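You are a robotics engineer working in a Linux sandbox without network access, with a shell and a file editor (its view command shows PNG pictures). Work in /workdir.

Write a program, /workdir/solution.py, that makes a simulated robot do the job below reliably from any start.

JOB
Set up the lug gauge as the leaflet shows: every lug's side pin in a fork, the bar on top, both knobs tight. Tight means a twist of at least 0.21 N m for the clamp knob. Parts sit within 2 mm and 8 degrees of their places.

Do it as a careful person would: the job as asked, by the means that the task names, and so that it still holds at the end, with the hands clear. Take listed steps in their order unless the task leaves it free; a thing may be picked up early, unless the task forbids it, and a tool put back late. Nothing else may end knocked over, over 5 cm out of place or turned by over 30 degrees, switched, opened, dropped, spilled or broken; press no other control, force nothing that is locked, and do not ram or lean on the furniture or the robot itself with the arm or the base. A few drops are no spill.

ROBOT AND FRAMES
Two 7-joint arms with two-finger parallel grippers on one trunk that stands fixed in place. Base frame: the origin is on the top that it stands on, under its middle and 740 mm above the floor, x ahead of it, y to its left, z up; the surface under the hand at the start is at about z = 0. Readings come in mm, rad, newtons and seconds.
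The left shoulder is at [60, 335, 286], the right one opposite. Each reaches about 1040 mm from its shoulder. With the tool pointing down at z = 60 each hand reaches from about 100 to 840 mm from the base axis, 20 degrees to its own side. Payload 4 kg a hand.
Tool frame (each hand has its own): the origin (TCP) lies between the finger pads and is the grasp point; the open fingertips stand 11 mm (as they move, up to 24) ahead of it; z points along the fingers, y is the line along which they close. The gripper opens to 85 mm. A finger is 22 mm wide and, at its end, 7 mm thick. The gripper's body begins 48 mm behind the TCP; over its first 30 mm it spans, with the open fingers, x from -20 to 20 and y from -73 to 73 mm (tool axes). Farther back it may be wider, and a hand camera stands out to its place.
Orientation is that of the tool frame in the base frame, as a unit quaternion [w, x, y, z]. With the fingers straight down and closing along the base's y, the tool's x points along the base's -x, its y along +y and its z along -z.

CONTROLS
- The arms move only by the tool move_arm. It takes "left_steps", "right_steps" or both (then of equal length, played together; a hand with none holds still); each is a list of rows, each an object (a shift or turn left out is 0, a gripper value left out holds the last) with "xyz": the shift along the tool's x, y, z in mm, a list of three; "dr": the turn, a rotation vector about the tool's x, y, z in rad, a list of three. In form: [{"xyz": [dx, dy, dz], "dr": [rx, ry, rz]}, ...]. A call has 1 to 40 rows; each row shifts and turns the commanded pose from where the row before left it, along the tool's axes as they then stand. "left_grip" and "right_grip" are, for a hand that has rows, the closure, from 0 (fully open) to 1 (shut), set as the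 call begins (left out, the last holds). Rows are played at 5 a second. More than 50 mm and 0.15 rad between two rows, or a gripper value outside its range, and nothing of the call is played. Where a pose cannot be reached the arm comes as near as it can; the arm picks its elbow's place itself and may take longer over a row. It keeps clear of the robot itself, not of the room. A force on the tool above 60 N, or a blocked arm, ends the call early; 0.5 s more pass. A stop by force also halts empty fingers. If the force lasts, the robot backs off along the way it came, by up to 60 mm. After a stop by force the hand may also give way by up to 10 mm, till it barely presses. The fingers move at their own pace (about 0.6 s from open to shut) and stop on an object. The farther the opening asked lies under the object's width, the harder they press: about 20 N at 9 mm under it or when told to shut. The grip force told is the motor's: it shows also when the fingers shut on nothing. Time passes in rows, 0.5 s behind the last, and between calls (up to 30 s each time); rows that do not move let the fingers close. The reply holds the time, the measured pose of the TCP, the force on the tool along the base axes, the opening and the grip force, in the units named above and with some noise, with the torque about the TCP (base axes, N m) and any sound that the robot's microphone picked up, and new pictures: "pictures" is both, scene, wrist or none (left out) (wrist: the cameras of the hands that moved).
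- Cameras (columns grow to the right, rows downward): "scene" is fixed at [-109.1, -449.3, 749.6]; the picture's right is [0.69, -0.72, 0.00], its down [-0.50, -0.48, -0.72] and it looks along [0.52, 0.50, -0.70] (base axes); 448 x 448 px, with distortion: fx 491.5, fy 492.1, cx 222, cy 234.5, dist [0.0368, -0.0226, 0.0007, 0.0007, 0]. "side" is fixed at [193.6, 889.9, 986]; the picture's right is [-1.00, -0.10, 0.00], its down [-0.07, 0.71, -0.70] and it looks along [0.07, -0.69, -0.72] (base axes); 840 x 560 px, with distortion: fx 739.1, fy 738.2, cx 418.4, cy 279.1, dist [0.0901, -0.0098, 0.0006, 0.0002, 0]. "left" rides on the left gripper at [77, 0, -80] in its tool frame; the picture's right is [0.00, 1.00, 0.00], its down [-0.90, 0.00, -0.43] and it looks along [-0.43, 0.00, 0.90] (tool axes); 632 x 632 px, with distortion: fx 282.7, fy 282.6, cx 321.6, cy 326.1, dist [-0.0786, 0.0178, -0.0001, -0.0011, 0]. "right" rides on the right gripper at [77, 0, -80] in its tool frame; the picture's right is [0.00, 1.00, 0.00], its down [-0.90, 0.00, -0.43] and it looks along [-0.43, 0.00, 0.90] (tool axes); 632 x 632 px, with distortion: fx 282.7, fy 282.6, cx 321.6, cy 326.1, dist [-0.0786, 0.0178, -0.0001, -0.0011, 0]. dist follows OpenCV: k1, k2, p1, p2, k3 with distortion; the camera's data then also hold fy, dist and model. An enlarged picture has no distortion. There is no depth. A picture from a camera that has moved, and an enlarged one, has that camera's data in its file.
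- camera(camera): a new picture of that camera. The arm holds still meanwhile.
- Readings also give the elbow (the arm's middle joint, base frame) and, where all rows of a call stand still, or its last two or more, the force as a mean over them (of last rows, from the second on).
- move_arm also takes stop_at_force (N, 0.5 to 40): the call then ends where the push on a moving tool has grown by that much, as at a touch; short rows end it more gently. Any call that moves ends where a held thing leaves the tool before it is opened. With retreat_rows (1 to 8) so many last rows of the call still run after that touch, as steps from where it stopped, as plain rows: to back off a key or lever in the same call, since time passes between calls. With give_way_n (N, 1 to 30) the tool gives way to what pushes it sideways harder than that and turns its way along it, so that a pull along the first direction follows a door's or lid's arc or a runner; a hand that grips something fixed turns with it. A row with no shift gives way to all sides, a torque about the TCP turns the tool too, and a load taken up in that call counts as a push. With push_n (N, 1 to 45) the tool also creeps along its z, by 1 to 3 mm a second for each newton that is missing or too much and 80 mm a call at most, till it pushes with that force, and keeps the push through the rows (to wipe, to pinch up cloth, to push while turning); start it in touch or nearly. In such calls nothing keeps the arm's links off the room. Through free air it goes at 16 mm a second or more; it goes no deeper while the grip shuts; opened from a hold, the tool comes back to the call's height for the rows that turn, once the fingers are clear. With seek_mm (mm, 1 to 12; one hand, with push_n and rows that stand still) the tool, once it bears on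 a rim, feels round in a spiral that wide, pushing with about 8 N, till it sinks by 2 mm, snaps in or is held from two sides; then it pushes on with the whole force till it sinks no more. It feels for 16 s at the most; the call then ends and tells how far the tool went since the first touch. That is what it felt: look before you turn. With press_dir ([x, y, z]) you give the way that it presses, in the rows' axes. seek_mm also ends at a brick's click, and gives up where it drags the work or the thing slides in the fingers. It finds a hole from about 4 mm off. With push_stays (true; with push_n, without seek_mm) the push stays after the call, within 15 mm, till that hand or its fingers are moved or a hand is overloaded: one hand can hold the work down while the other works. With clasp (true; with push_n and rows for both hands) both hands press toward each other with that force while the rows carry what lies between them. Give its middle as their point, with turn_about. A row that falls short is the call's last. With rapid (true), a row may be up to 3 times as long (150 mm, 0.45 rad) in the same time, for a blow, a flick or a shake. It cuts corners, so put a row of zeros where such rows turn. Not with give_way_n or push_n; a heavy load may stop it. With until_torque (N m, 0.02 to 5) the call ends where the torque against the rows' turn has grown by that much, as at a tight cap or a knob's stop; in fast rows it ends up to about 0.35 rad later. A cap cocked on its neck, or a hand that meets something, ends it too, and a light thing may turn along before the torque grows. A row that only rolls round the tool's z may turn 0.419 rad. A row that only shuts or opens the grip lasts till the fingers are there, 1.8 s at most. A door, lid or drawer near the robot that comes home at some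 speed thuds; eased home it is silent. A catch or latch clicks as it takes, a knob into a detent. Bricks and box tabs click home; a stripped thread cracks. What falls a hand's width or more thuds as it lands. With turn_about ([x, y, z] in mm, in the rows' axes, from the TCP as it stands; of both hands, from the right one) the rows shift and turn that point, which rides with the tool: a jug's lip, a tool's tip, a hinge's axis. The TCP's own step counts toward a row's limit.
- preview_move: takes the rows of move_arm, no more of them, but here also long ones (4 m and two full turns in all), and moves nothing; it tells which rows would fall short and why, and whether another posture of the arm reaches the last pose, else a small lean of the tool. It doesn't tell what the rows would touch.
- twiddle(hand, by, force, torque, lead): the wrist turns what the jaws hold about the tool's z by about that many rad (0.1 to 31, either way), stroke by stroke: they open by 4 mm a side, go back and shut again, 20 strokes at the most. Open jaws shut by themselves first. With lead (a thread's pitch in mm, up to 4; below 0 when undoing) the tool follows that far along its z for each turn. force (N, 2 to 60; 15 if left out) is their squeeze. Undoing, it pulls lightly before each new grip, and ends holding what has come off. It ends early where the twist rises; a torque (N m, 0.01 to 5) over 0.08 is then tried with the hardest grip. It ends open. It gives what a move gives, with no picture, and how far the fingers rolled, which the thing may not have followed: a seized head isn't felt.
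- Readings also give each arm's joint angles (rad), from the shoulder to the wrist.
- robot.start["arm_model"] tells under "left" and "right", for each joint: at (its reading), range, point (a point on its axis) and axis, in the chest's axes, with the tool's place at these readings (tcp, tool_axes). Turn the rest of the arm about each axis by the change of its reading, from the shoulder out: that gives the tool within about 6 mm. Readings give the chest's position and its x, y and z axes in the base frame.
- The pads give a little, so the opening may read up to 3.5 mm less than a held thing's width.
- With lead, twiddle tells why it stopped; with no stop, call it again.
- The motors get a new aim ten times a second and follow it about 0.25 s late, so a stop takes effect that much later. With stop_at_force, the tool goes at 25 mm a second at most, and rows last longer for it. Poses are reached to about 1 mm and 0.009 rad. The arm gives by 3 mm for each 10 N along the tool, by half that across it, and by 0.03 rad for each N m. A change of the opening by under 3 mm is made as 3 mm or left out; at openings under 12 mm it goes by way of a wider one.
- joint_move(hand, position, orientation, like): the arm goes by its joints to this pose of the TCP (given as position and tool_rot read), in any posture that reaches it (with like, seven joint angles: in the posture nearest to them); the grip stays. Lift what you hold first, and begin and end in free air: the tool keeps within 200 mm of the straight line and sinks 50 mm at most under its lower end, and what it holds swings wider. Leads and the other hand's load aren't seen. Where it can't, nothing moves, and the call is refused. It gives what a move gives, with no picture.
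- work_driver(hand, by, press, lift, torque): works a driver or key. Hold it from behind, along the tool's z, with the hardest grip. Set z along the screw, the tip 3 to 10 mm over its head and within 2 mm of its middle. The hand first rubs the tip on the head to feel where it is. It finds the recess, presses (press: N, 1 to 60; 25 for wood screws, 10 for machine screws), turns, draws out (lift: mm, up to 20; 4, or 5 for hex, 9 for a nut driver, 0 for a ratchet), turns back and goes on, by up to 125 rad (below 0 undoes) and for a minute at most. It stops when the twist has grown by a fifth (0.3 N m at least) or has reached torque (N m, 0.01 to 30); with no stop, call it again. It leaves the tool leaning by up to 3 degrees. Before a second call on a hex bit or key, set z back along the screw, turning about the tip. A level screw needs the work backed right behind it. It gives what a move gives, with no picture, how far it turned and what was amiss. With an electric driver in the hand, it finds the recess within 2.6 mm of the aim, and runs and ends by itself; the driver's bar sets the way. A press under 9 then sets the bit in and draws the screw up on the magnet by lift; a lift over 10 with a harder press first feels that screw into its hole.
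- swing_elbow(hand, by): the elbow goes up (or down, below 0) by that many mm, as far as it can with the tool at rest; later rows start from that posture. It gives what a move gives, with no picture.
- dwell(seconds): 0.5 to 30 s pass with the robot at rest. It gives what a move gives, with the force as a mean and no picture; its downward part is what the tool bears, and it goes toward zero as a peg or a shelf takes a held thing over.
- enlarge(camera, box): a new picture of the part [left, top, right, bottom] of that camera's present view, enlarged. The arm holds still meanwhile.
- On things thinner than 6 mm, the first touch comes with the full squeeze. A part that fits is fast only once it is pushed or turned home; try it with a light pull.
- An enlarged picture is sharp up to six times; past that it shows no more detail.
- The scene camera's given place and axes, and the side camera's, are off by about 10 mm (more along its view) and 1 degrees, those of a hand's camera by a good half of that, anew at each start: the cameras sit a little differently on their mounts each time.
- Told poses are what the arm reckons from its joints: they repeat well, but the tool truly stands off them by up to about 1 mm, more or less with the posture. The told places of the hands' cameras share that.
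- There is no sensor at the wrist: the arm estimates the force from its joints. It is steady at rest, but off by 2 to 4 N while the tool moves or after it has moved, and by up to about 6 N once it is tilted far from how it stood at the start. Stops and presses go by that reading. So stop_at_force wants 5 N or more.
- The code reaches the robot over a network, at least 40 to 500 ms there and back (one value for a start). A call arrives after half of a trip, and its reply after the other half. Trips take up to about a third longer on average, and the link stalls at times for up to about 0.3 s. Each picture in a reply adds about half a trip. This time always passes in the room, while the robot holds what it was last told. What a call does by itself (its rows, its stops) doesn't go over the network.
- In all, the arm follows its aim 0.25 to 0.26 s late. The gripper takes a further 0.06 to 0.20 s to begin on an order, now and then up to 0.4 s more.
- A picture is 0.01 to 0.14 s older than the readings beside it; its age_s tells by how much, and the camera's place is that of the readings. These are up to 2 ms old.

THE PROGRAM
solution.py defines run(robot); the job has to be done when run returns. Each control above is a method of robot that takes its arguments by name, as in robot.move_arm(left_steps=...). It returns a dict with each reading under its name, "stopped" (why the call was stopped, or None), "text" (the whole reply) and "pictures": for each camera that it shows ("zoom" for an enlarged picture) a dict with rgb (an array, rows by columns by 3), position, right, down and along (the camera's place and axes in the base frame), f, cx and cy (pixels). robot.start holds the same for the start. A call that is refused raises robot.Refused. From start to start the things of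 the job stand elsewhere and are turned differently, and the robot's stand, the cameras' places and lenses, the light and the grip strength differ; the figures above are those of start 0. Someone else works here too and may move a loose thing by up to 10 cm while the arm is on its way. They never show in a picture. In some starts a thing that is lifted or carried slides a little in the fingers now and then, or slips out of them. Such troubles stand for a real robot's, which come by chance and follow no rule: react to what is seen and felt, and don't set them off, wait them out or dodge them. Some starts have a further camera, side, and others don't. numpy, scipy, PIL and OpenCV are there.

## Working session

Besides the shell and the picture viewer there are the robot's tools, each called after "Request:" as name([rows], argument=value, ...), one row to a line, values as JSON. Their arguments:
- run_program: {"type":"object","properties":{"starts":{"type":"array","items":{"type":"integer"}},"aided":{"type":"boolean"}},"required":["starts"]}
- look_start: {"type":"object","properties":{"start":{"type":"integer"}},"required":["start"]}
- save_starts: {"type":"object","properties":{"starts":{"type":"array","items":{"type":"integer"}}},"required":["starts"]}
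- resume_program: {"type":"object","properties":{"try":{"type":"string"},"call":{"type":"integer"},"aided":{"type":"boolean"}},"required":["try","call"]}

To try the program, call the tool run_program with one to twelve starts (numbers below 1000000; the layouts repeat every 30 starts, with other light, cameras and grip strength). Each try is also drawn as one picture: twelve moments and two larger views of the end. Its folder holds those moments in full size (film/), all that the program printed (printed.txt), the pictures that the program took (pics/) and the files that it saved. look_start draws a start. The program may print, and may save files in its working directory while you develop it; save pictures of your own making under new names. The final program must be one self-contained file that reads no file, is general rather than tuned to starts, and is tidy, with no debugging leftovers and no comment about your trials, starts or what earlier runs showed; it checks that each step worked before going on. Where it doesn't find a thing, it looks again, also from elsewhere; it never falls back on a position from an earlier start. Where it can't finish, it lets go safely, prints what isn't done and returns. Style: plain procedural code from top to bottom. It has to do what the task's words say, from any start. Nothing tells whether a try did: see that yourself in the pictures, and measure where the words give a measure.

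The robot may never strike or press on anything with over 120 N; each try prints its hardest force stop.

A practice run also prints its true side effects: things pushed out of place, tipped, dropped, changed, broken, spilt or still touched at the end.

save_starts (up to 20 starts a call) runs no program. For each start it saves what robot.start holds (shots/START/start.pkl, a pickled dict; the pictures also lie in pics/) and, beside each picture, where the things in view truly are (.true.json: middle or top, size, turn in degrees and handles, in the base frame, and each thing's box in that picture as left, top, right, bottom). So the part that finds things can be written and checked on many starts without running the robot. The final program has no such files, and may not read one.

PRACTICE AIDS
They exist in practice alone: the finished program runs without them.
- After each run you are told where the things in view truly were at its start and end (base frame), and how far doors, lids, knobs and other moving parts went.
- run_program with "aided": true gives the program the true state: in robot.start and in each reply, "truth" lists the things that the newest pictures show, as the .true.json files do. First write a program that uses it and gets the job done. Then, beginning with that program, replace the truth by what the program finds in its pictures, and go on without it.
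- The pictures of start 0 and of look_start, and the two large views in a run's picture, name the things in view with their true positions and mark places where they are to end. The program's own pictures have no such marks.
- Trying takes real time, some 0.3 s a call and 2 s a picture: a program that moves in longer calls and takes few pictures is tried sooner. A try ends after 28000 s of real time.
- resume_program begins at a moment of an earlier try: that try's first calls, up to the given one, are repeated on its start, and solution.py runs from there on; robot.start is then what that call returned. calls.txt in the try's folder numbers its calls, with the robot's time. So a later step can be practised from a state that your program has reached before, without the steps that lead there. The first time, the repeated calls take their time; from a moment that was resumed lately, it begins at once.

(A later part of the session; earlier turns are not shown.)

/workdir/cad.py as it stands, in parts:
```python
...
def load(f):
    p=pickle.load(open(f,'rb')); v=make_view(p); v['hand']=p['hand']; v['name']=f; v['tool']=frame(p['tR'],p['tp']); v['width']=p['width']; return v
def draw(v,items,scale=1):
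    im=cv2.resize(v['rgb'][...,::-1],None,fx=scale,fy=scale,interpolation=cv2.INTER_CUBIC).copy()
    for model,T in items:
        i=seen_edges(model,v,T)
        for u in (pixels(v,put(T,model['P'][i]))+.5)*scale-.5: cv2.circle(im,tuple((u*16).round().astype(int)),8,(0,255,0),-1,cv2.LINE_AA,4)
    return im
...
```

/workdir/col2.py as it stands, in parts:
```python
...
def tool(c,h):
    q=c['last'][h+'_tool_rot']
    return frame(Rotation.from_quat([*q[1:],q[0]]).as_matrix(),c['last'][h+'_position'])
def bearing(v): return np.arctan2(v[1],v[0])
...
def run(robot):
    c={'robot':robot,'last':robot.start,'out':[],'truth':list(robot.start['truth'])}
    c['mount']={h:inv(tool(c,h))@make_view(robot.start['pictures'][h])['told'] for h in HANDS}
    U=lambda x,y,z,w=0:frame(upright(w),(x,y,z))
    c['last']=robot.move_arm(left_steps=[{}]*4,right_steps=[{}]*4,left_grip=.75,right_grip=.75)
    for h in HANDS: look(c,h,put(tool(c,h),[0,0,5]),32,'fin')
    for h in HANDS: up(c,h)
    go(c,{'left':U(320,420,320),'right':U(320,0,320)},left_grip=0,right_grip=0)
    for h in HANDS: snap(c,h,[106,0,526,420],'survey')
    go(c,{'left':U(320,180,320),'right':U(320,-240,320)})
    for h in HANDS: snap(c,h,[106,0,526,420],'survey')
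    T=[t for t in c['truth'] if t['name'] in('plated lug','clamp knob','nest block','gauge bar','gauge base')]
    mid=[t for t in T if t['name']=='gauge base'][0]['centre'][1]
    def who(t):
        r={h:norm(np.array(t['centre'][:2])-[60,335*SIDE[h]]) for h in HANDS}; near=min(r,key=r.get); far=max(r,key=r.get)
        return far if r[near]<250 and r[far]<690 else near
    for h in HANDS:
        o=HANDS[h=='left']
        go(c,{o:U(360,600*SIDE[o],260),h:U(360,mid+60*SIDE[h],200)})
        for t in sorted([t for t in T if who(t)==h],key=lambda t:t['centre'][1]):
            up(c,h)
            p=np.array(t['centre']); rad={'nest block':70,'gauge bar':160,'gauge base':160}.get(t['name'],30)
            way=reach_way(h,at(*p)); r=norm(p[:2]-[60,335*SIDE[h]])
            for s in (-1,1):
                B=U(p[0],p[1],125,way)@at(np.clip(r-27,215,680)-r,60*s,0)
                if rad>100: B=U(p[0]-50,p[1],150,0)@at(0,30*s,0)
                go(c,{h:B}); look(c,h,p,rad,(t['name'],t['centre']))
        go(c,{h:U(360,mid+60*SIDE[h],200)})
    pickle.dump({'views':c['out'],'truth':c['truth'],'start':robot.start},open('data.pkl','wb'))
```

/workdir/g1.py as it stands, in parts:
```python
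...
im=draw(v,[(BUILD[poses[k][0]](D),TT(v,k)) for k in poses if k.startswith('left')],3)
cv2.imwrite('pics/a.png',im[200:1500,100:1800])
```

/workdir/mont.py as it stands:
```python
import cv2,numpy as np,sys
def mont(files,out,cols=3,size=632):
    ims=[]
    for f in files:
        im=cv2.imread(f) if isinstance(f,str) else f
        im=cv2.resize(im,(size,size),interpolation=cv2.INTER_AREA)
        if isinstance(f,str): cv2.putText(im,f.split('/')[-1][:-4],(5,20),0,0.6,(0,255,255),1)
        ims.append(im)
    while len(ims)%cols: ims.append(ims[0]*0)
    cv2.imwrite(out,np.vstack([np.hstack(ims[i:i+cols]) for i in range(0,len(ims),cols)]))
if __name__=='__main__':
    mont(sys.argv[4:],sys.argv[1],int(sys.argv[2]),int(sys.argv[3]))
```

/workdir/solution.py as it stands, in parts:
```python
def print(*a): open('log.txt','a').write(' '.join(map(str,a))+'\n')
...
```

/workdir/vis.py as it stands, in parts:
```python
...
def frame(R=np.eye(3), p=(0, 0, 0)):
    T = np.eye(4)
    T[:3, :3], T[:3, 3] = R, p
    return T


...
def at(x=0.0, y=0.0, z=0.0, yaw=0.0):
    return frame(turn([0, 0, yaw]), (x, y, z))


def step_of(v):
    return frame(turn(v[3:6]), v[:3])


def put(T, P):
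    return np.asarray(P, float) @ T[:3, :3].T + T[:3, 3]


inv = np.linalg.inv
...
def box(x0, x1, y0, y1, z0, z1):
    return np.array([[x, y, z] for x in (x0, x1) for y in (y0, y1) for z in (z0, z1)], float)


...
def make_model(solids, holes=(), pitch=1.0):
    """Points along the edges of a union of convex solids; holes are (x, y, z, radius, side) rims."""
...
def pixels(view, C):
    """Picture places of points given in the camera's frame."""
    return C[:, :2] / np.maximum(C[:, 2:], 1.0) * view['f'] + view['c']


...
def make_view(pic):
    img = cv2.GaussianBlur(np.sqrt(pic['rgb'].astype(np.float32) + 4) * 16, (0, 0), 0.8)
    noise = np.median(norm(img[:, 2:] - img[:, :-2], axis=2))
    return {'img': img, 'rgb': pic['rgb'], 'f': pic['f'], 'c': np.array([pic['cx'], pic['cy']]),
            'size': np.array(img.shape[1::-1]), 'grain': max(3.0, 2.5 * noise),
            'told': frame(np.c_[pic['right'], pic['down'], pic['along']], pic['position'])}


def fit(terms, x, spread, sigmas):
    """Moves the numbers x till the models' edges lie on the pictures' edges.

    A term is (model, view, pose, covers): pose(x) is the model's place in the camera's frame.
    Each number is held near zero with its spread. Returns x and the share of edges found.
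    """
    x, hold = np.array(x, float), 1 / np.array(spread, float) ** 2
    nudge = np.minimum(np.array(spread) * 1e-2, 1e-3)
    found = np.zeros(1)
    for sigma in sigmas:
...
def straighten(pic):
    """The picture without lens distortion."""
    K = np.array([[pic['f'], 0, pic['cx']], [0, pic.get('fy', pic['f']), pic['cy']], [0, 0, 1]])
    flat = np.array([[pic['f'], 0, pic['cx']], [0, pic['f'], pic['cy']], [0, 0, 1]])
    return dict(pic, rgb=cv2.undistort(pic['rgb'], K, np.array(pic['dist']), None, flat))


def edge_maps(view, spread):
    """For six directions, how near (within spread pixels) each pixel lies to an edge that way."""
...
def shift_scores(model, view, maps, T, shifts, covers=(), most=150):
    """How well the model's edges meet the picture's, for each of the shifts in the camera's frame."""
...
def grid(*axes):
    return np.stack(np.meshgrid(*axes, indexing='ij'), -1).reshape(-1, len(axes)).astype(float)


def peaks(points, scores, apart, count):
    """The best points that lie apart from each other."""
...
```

```bash
cd /workdir && export OMP_NUM_THREADS=1 OPENBLAS_NUM_THREADS=1 && cat > cal_all.py <<'E'
from vis import *
import pickle,glob,sys
from multiprocessing import Pool
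def tipz(w): return 24.3-57.15+np.sqrt(57.15**2-(w/2-5.5)**2)
def pad(m):
    a=np.linspace(0,np.pi/2,5); r=4.9
    prof=[(k*(11-r+r*np.cos(t)),-r+r*np.sin(t)) for t in a for k in (-1,1)]+[(k*11,-37.5) for k in (-1,1)]
    return make_model([np.array([[x,m*y,z] for x,z in prof for y in (0,6.6)])],[],0.5)
F={1:pad(1),-1:pad(-1)}
def calib(mount,V):
    place=lambda v,s: at(0,s*v['width']/2,tipz(v['width']))
    terms=[(F[s],v,(lambda x,v=v,s=s: inv(mount@step_of(x))@place(v,s)),()) for v in V for s in (1,-1)]
    sp=[8,8,12,.012,.012,.012]
    G=grid(np.arange(-18,18.1,1),np.arange(-18,18.1,1),np.arange(-32,32.1,2))
    sc=0
    for v in V:
        maps=edge_maps(v,0.012*v['f'])
        sc=sc+sum(shift_scores(F[s],v,maps,inv(mount)@place(v,s),-G,most=60) for s in (1,-1))
    res=[fit(terms,np.r_[g,0,0,0],sp,[.7,.4,.25]) for g in peaks(G,sc,2.5,6)]
    x=max(res,key=lambda r:r[1])[0]
    return fit(terms,x,sp,[.2,.12,.12])
def quat(q): return Rotation.from_quat([*q[1:],q[0]]).as_matrix()
def one(s):
    d=pickle.load(open(sorted(glob.glob(f'runs/0[01][019]_start{s}/data.pkl'))[-1],'rb')); st=d['start']; out={}; txt=str(s)
    for v in d['views']: v['rgb']=cv2.imdecode(v.pop('png'),1)
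    for h in('left','right'):
        a=make_view(straighten(st['pictures'][h])); a['width']=st[h+'_width']
        p=[v for v in d['views'] if v['tag']=='fin' and v['hand']==h][0]; b=make_view(p); b['width']=p['width']
        told=inv(frame(quat(st[h+'_tool_rot']),st[h+'_position']))@a['told']
        x,q=calib(told,[a,b]); x1,q1=calib(told,[a]); out[h]=step_of(x)
        txt+=f' | {x[:3].round(1)} {np.degrees(x[3:]).round(2)} {q:.2f} d {(x1-x)[:3].round(1)} {np.degrees(x1-x)[3:].round(2)}'
    for v in d['views']: v['cam']=frame(np.c_[v['right'],v['down'],v['along']],v['position'])@out[v['hand']]
    pickle.dump({'views':d['views'],'truth':d['truth'],'corr':out},open(f'data/{s}.pkl','wb'))
    return txt
if __name__=='__main__':
    for t in Pool(2).imap(one,range(30)): print(t)
E
mkdir -p data; time python cal_all.py
```

```text
0 | [-2.4 -3.2 -1.7] [ 0.6   0.25 -0.04] 0.66 d [ 0.1 -0.2  0.1] [-0.21  0.    0.06] | [-7.7 -1.5  7.3] [ 1.45 -0.25 -0.2 ] 0.68 d [-0.1 -0.5  0.3] [-0.38  0.06 -0.  ]
1 | [ 1.3 -2.2 13.5] [0.8  0.29 0.42] 0.58 d [-0.1 -0.4  0.3] [-0.34  0.08  0.01] | [ -5.2   3.3 -24.3] [-0.67  0.16 -0.19] 0.46 d [ 0.4  1.5 -0.9] [ 0.86 -0.17  0.1 ]
2 | [ 3.2  8.3 -3.9] [ 0.37 -0.13  0.37] 0.64 d [-0.1 -0.4  0.2] [-0.29  0.06 -0.02] | [-2.2  2.2 15.1] [-0.59  0.15  0.02] 0.63 d [ 0.2 -0.  -0.1] [-0.03 -0.07  0.08]
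3 | [0.9 0.6 9.3] [-0.03  0.04 -0.4 ] 0.63 d [ 0.2 -0.3  0.2] [-0.25 -0.01  0.07] | [-1.4 -1.9  0.4] [ 0.26 -0.15 -0.04] 0.58 d [ 0.4 -0.4 -0. ] [-0.22 -0.16  0.12]
4 | [ 3.   3.2 -4.5] [ 0.04  0.32 -0.42] 0.60 d [ 0.3  0.1 -0.1] [-0.05 -0.05  0.14] | [ 0.2 -0.1 -5.2] [ 0.09  0.56 -0.2 ] 0.66 d [ 0.2 -0.3  0.2] [-0.26 -0.06  0.06]
5 | [  1.1   0.8 -10.2] [-0.04 -0.43 -0.01] 0.59 d [-0.  -0.1  0.2] [-0.15  0.1   0.08] | [-4.4 -5.4 -7.7] [0.   0.69 0.46] 0.63 d [ 0.3  0.2 -0.3] [ 0.09 -0.11  0.06]
6 | [4.1 1.7 2.9] [ 0.89 -0.57 -0.02] 0.58 d [-0.1 -0.5  0.4] [-0.43  0.12  0.07] | [ 1.6 -0.3  5.3] [-0.2   0.07 -0.36] 0.62 d [ 0.2 -0.1 -0.1] [-0.09 -0.03  0.1 ]
7 | [2.7 2.7 4.1] [ 0.26 -0.22 -0.27] 0.65 d [ 0.3 -0.1  0. ] [-0.11 -0.09  0.09] | [ -1.4   2.  -10.1] [0.36 0.44 0.1 ] 0.61 d [ 0.2 -0.1 -0. ] [-0.11 -0.02  0.06]
8 | [ 3.6 -2.6  9.5] [-0.22 -0.21  0.15] 0.65 d [-0.1 -0.3  0.1] [-0.27  0.08 -0.  ] | [ 1.7  2.7 -0.2] [0.18 0.21 0.43] 0.53 d [-0.1 -0.  -0.3] [-0.01  0.12  0.04]
9 | [-1.   6.3 -7.5] [ 0.24 -0.19 -0.36] 0.59 d [ 0.2 -0.  -0. ] [-0.09 -0.02  0.06] | [-1.   1.5 -3.4] [-0.01 -0.08 -0.28] 0.62 d [ 0.2 -0.2 -0.1] [-0.17 -0.02  0.12]
10 | [-3.9  4.1 -1. ] [ 0.54 -0.15 -0.13] 0.60 d [ 0.1 -0.2  0.2] [-0.21  0.03  0.08] | [ 2.8 -2.7  2.4] [-0.04  0.2  -0.21] 0.58 d [ 0.2  0.2 -0.3] [ 0.09 -0.04  0.11]
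11 | [7.7 2.3 8.7] [ 0.01  0.4  -0.27] 0.66 d [ 0.1 -0.1 -0. ] [-0.14  0.05  0.09] | [-5.5 -2.4  7.7] [0.25 0.37 0.42] 0.51 d [ 0.2  0.  -0.3] [-0.   -0.02  0.07]
12 | [-1.  -1.4  5. ] [-0.24  0.21 -0.45] 0.57 d [ 0.2 -0.1  0.3] [-0.16 -0.02  0.08] | [-0.3 -7.9 -1.9] [-0.73  0.22 -0.12] 0.50 d [ 0.2  0.6 -0.7] [ 0.41 -0.03  0.09]
13 | [-10.9   4.1  -1.8] [-0.33  0.62  0.13] 0.62 d [ 0.3 -0.  -0.1] [-0.05 -0.07  0.08] | [ 2.5  1.6 17.8] [-0.3  -0.86  0.57] 0.60 d [-0.  -0.  -0.1] [-0.01  0.05  0.02]
14 | [  0.5  -3.4 -12.2] [ 0.14  0.7  -0.01] 0.62 d [ 0.5  0.1 -0.1] [-0.01 -0.14  0.11] | [-4.5  2.1  4.9] [ 0.26  0.34 -0.36] 0.58 d [ 0.1 -0.2 -0.2] [-0.16 -0.01  0.07]
15 | [-3.2  0.2 -4.6] [ 0.2  -0.15 -0.82] 0.62 d [ 0.2 -0.1  0. ] [-0.14  0.04  0.12] | [ 2.1 -1.3  6.9] [-0.24  0.38 -0.23] 0.52 d [ 0.5  0.2 -0.3] [ 0.09 -0.14  0.18]
16 | [ -2.    7.3 -14.7] [-0.02 -0.24 -0.46] 0.55 d [ 0.4 -0.1  0.3] [-0.15 -0.06  0.22] | [-5.4  2.9 -0.2] [-0.38  0.48 -0.11] 0.46 d [ 0.5  0.8 -0.7] [ 0.53 -0.19  0.14]
17 | [-6.6 -1.2  4.4] [-0.19  0.23 -0.37] 0.63 d [ 0.1 -0.2  0. ] [-0.18  0.02  0.05] | [-3.1 -5.5 -2.8] [-0.42  0.07  0.08] 0.62 d [ 0.1 -0.  -0.2] [-0.    0.02  0.06]
18 | [ 3.4  0.4 -3.1] [ 0.57  0.19 -0.03] 0.64 d [ 0.1 -0.2  0.2] [-0.2   0.03  0.05] | [-0.3  0.3 -0.8] [ 0.1   0.05 -0.21] 0.61 d [ 0.1  0.6 -0.4] [ 0.42 -0.01  0.06]
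19 | [ 0.7 -2.1 -2.9] [ 0.84  0.61 -0.28] 0.61 d [ 0.2 -0.3  0.2] [-0.26 -0.    0.08] | [-1.6  3.4  0.4] [ 0.25 -0.62 -0.37] 0.53 d [ 0.2 -0.9  0.6] [-0.59 -0.    0.11]
20 | [ 0.5 -0.4 -3.9] [0.76 0.01 0.39] 0.67 d [ 0.1 -0.1  0.1] [-0.14 -0.01  0.07] | [ -4.8  -8.2 -11.2] [ 0.51  0.54 -0.49] 0.59 d [ 0.4 -0.1 -0.3] [-0.06 -0.08  0.12]
21 | [-1.2 -3.9  4. ] [-0.2  -0.34  0.19] 0.63 d [-0.1 -0.   0. ] [-0.08  0.1   0.02] | [6.1 0.1 6.5] [0.26 0.57 0.02] 0.64 d [ 0.1 -0.3  0.2] [-0.27 -0.02  0.04]
22 | [  2.1   0.4 -24.8] [ 0.8  -0.19 -0.09] 0.63 d [ 0.1 -0.2  0.1] [-0.19  0.04  0.06] | [ 0.2  7.6 -8.3] [ 0.23 -0.61  0.03] 0.58 d [ 0.3 -0.3  0.3] [-0.28 -0.04  0.07]
23 | [-7.5  1.9  5.5] [ 0.28  0.53 -0.74] 0.60 d [ 0.3 -0.6  0.3] [-0.47 -0.06  0.09] | [-2.  -4.7 -7.6] [-0.32  1.17  0.44] 0.58 d [ 0.4 -0.2  0.3] [-0.21 -0.09  0.1 ]
24 | [-4.3 -7.3 -0.1] [ 0.38  0.23 -0.98] 0.60 d [ 0.4 -0.1  0.1] [-0.16 -0.12  0.11] | [ -7.6  -1.8 -11.1] [-0.41  0.09  0.24] 0.67 d [ 0.   0.1 -0.2] [0.02 0.06 0.07]
25 | [0.9 5.3 5. ] [ 0.14 -0.27 -0.26] 0.60 d [ 0.   0.  -0.1] [-0.02  0.08  0.08] | [ 0.5  1.3 -2.1] [-0.04  0.13 -0.51] 0.65 d [ 0.1 -0.5  0.2] [-0.33  0.04  0.06]
26 | [-1.1 -9.2 -9. ] [0.42 0.26 0.04] 0.57 d [ 0.3 -0.2  0.4] [-0.24 -0.03  0.14] | [-5.   1.1 -6.2] [ 0.46  0.35 -0.4 ] 0.61 d [ 0.3  0.1 -0.2] [-0.01 -0.08  0.13]
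27 | [ 0.7  7.7 -1.4] [0.31 0.47 0.03] 0.57 d [ 0.4 -0.6  0.2] [-0.42 -0.08  0.17] | [-4.1 -4.7 -5.7] [ 0.13  0.09 -0.72] 0.61 d [ 0.3 -0.6  0.3] [-0.39 -0.02  0.12]
28 | [-2.3  3.5  1.5] [ 0.   -0.43 -0.29] 0.58 d [ 0.2 -0.2  0. ] [-0.13 -0.03  0.09] | [ 0.7 -1.  -2.9] [-0.02  0.1  -0.43] 0.63 d [ 0.1 -0.6  0.3] [-0.4   0.01  0.05]
29 | [ 2.   3.3 -7.6] [-0.02 -0.5   0.23] 0.62 d [ 0.1 -0.1  0.2] [-0.12  0.05  0.07] | [ 0.9 -3.5 -2.7] [-0.46 -0.06  0.02] 0.52 d [ 0.1  0.8 -0.6] [ 0.49 -0.    0.1 ]
real	0m48.014s
user	1m23.017s
sys	0m8.481s
```

```bash
cd /workdir && export OMP_NUM_THREADS=1 OPENBLAS_NUM_THREADS=1 && cat > h1.py <<'E'
from vis import *
import pickle
from mont import mont
def load(s):
    d=pickle.load(open(f'data/{s}.pkl','rb'))
    for p in d['views']: p.update(make_view(p))
    return d
if __name__=='__main__':
    ims=[]
    for s in (1,6,7,9,16,22):
        d=load(s)
        ims+=[v['rgb'][...,::-1] for v in d['views'] if v['tag']=='survey'][1:3]
    mont(ims,'pics/a.png',4,480)
    def col(v,P,r=1):
        u=pixels(v,put(inv(v['cam']),np.array([P],float)))[0].round().astype(int)
        if (u<5).any() or (u>626).any(): return None
        return v['rgb'][u[1]-r:u[1]+r+1,u[0]-r:u[0]+r+1].reshape(-1,3).mean(0).round().astype(int)
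    for s in range(0,30,3):
        d=load(s); B=[t for t in d['truth'] if t['name']=='gauge kit board'][0]; T=at(*B['centre'][:2],10,np.radians(B['yaw']))
        for v in [v for v in d['views'] if v['tag']=='survey'][1:3]:
            print(s,'board',col(v,put(T,[0,60+8,0]),2),'table',col(v,put(T,[20,-170,-10]),2),'gap',col(v,put(T,[0,150,-10])),'base',col(v,put(T,[0,30,15]),2),'bar',col(v,put(T,[0,112,18])),'knob',[str(col(v,np.array(t['centre'])+[9,0,7])) for t in d['truth'] if t['name']=='clamp knob'])
E
python h1.py
```

```text
0 board [38 48 69] table [ 95  99 102] gap [77 80 82] base [112 117 121] bar [142 143 141] knob ['[33 34 33]', 'None']
0 board [43 49 68] table [91 89 87] gap [66 65 63] base [171 164 165] bar [181 171 162] knob ['[40 37 35]', 'None']
3 board [44 51 68] table [97 93 87] gap [98 94 88] base [120 114 108] bar [158 146 133] knob ['None', '[123 112 103]']
3 board [34 40 52] table [91 90 83] gap [84 81 75] base [147 143 135] bar [164 156 138] knob ['[41 38 34]', 'None']
6 board [29 37 52] table [90 92 90] gap [75 77 75] base [87 89 88] bar [122 121 113] knob ['None', 'None']
6 board [29 35 48] table [76 77 74] gap [53 53 52] base [148 149 146] bar [150 147 138] knob ['[36 35 33]', 'None']
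9 board [22 26 39] table [92 91 89] gap [66 65 64] base [66 65 64] bar [97 93 85] knob ['None', '[71 67 64]']
9 board [30 38 52] table [95 97 93] gap [69 70 67] base [100 101  97] bar [128 125 114] knob ['None', 'None']
12 board [51 66 96] table [113 117 119] gap [92 97 98] base [114 118 121] bar [146 148 145] knob ['None', 'None']
12 board [43 51 71] table [104 106 105] gap [75 77 76] base [164 165 168] bar [172 168 163] knob ['[43 42 40]', 'None']
15 board [49 61 87] table [90 94 94] gap [88 92 92] base [116 121 122] bar [152 153 146] knob ['[43 42 41]', 'None']
15 board [25 30 43] table [87 87 85] gap [73 72 71] base [125 124 123] bar [142 136 127] knob ['[45 43 42]', 'None']
18 board [44 55 78] table [100  99  96] gap [101  99  97] base [101  99  96] bar [136 132 122] knob ['None', '[103  97  91]']
18 board [42 49 66] table [97 96 93] gap [101 100  97] base [152 148 145] bar [225 215 206] knob ['[48 45 42]', 'None']
21 board [35 45 65] table [102 107 108] gap [81 85 85] base [106 111 112] bar [134 135 131] knob ['[41 43 40]', 'None']
21 board [38 47 64] table [88 89 87] gap [68 69 66] base [137 139 141] bar [152 150 143] knob ['[41 40 37]', 'None']
24 board [28 36 51] table [93 97 97] gap [76 79 79] base [82 85 84] bar [128 129 122] knob ['None', 'None']
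24 board [37 46 63] table [78 82 81] gap [49 52 51] base [173 179 183] bar [169 170 164] knob ['[40 41 39]', 'None']
27 board [34 44 65] table [ 96 101 103] gap [82 87 88] base [112 117 122] bar [142 144 141] knob ['[42 42 42]', 'None']
27 board [51 56 67] table [101 105 110] gap [54 58 61] base [133 139 146] bar [148 150 149] knob ['[47 48 48]', 'None']
```

View /workdir/pics/a.png

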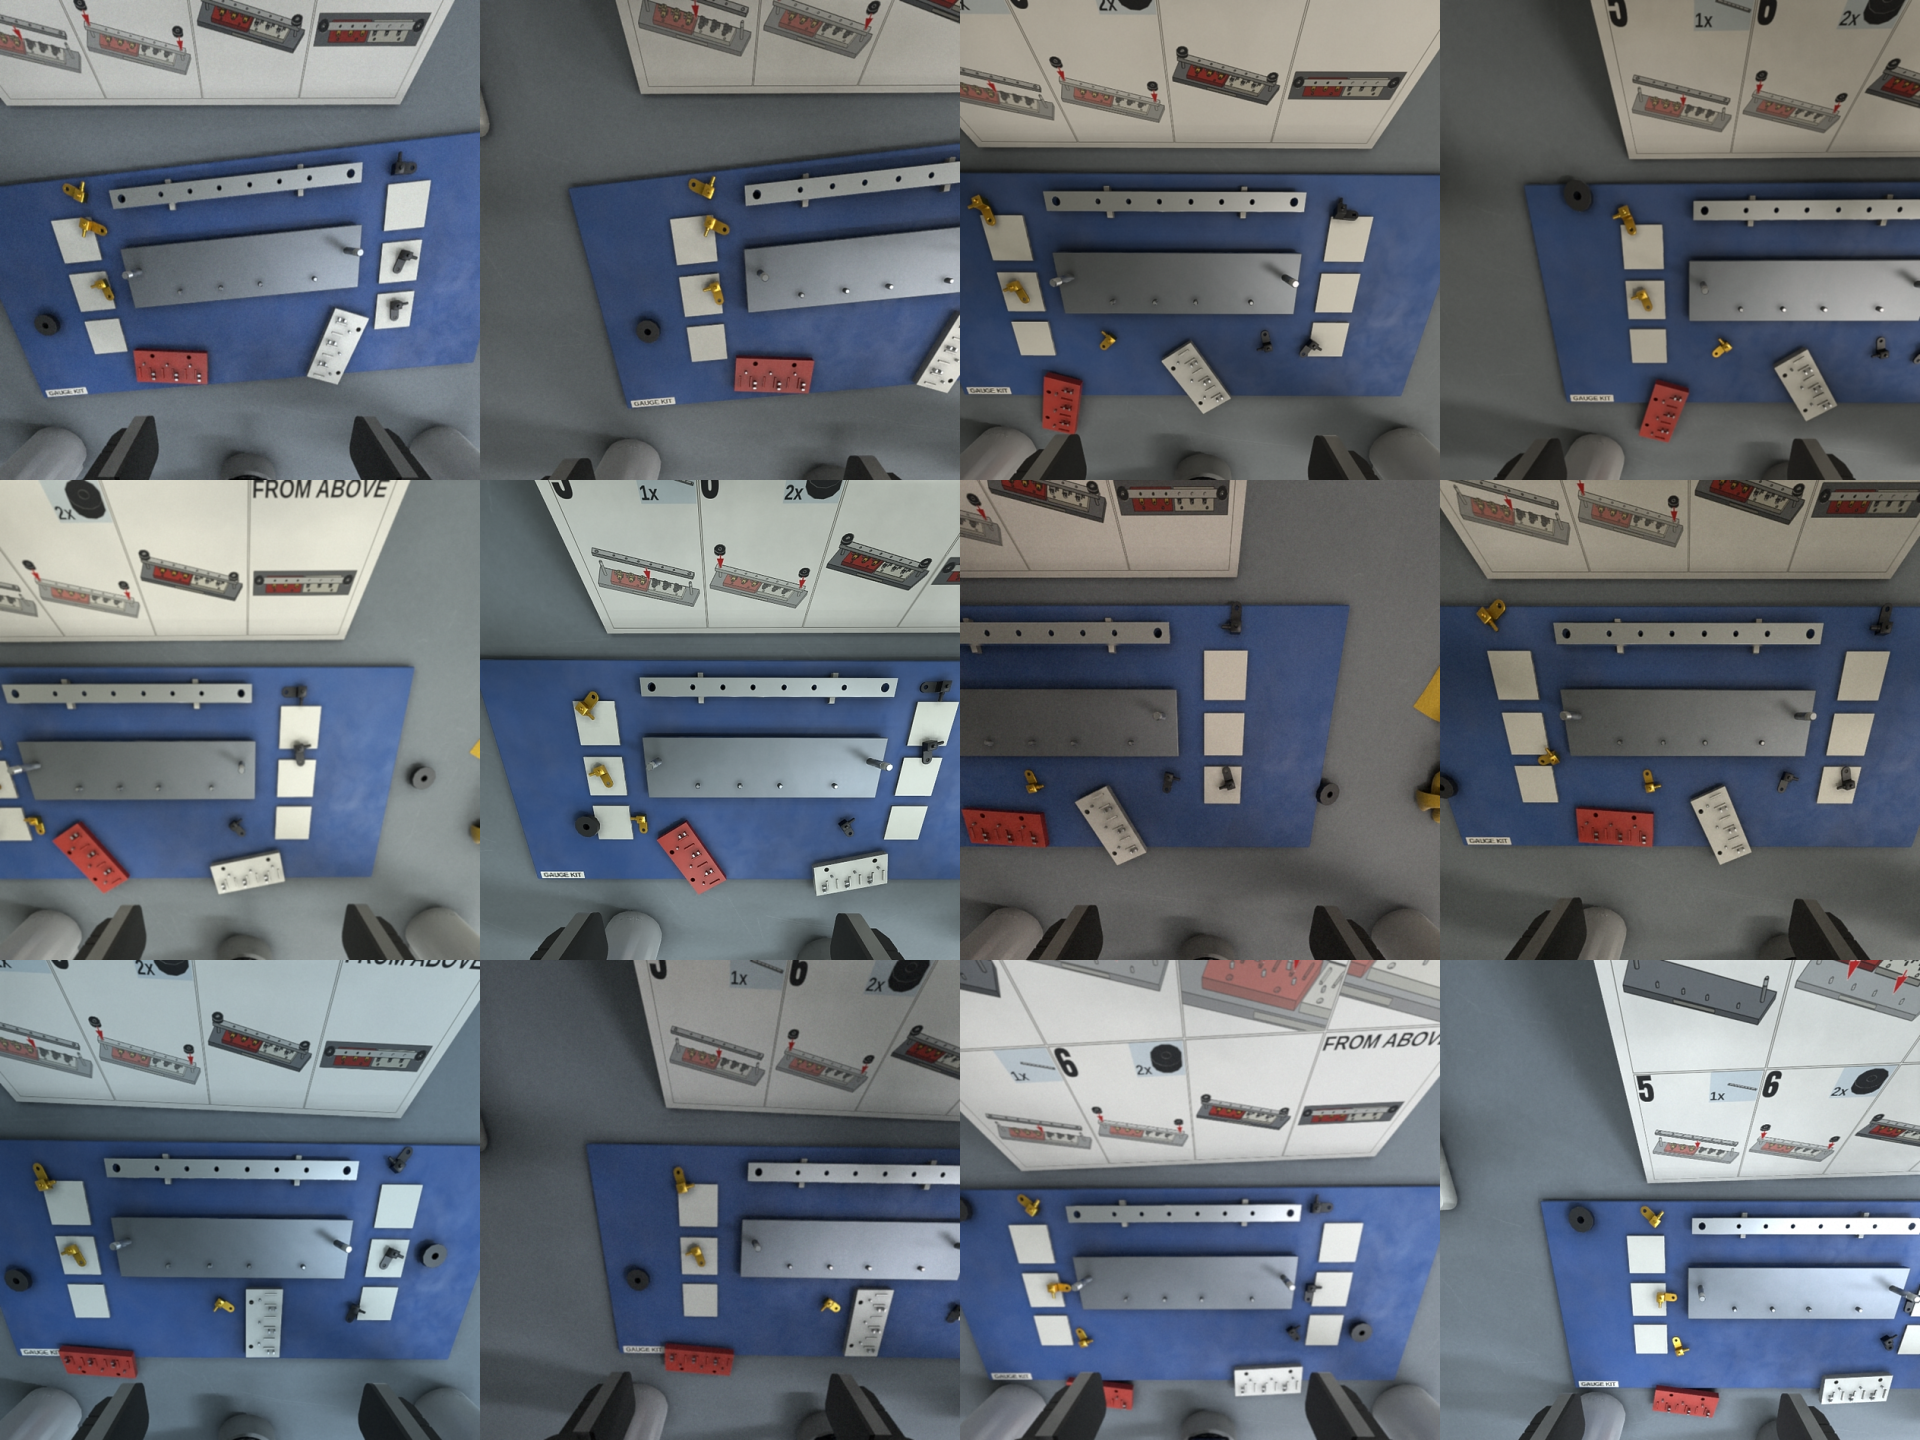

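```bash
cd /workdir && export OMP_NUM_THREADS=1 OPENBLAS_NUM_THREADS=1 && cat > h2.py <<'E'
from h1 import *
np.set_printoptions(precision=2,suppress=True,linewidth=200)
def col(v,P,r=1):
    u=pixels(v,put(inv(v['cam']),np.array([P],float)))[0].round().astype(int)
    if (u<5).any() or (u>626).any(): return None
    return v['rgb'][u[1]-r:u[1]+r+1,u[0]-r:u[0]+r+1].reshape(-1,3).mean(0).round().astype(int)
for s in (0,7,16):
    d=load(s); B=[t for t in d['truth'] if t['name']=='gauge kit board'][0]; T=at(*B['centre'][:2],10,np.radians(B['yaw']))
    for v in d['views']:
        c=[col(v,put(T,[a*205+b,y+b,4]),2) for a in(-1,1) for y in (-60,0,60) for b in (-16,16)]; c=[k for k in c if k is not None]
        if c: print(s,v['hand'][0],str(v['tag'])[:14],np.median(c,0),v['rgb'].mean().round(),end=' || ')
    print()
# board geometry
def board(p):
    a,b,h,rx,ry,rw,rl,off=p
    return make_model([box(-330,330,-140,140,-10,0)]+[box(k*a-h,k*a+h,off+j*b-h,off+j*b+h,0,4) for k in(-1,1) for j in(-1,0,1)]+[box(k*rx-rw,k*rx+rw,ry-rl,ry+rl,0,8) for k in (-1,1)],pitch=4)
from cad import draw
d=load(0); M=board([205,60,24,70,112,4,18,0])
v=[v for v in d['views'] if v['tag']=='survey'][1]
cv2.imwrite('pics/a.png',draw(v,[(M,inv(v['cam'])@at(310,-20,10,-np.pi/2))],3)[500:1700])
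E
python h2.py
```

```text
0 l survey [116.5 115.  122.5] 85.0 || 0 r survey [ 94.5 103.  123.5] 106.0 || 0 l survey [121.  118.5 125.5] 97.0 || 0 r survey [123. 130. 147.] 104.0 || 0 l ('plated lug', [141.5 139.  148. ] 118.0 || 0 l ('plated lug', [57. 69. 99.] 106.0 || 0 l ('nest block', [ 72.  82. 114.] 103.0 || 0 l ('nest block', [ 58.  70. 101.] 95.0 || 0 l ('plated lug', [184. 170. 154.] 93.0 || 0 l ('plated lug', [175. 161. 146.] 88.0 || 0 l ('plated lug', [117.  114.5 121. ] 97.0 || 0 l ('plated lug', [48. 58. 83.] 82.0 || 0 r ('plated lug', [ 68.  83. 124.] 124.0 || 0 r ('plated lug', [ 66.  85. 127.] 119.0 || 0 r ('plated lug', [ 70.  87. 127.] 115.0 || 0 r ('plated lug', [ 56.  74. 112.] 94.0 || 0 r ('gauge base', [ 83.  99. 138.] 93.0 || 0 r ('gauge base', [ 80.  96. 136.] 88.0 || 0 r ('gauge bar',  [ 77.   93.5 132. ] 114.0 || 0 r ('gauge bar',  [55. 68. 99.] 94.0 || 
7 l survey [124. 141. 158.] 117.0 || 7 r survey [195. 195. 179.] 135.0 || 7 l survey [124.5 141.5 159.5] 120.0 || 7 r survey [149.  160.5 174. ] 133.0 || 7 l ('gauge base', [148.  167.  185.5] 114.0 || 7 l ('gauge base', [ 99. 128. 181.] 120.0 || 7 l ('gauge bar',  [138.  156.  174.5] 126.0 || 7 l ('gauge bar',  [ 73.5  86.  125. ] 116.0 || 7 l ('plated lug', [208. 219. 210.] 132.0 || 7 l ('plated lug', [197. 207. 197.] 116.0 || 7 l ('plated lug', [136.  153.5 171.5] 138.0 || 7 l ('plated lug', [101.5 117.  134.5] 109.0 || 7 l ('clamp knob', [ 81.  106.5 152.5] 119.0 || 7 l ('clamp knob', [ 61.5  88.  134. ] 105.0 || 7 r ('plated lug', [226. 227. 211.] 148.0 || 7 r ('plated lug', [145.  155.5 166. ] 154.0 || 7 r ('nest block', [50. 67. 95.] 112.0 || 7 r ('nest block', [ 66.  86. 121.] 128.0 || 7 r ('plated lug', [184. 185. 168.] 105.0 || 7 r ('plated lug', [193. 193. 178.] 114.0 || 
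16 l survey [102.  112.  126.5] 83.0 || 16 r survey [134.  152.5 165.5] 115.0 || 16 l survey [ 97.5 109.  128. ] 91.0 || 16 r survey [154.5 173.  181.5] 103.0 || 16 l ('gauge bar',  [ 67.5  81.5 117. ] 98.0 || 16 l ('gauge bar',  [ 60.   67.5 107. ] 85.0 || 16 l ('gauge base', [ 55.   70.5 108. ] 76.0 || 16 l ('gauge base', [ 55.  71. 113.] 73.0 || 16 l ('plated lug', [113.5 124.5 144. ] 120.0 || 16 l ('plated lug', [39. 55. 91.] 84.0 || 16 l ('plated lug', [185. 188. 185.] 109.0 || 16 r ('clamp knob', [159. 177. 180.] 102.0 || 16 r ('clamp knob', [157. 174. 178.] 90.0 || 16 r ('plated lug', [ 88.  107.  132.5] 115.0 || 16 r ('plated lug', [112.5 134.  161. ] 121.0 || 16 r ('plated lug', [ 59.  80. 120.] 109.0 || 16 r ('plated lug', [ 54.  76. 116.] 86.0 || 16 r ('nest block', [37. 58. 96.] 80.0 || 
```

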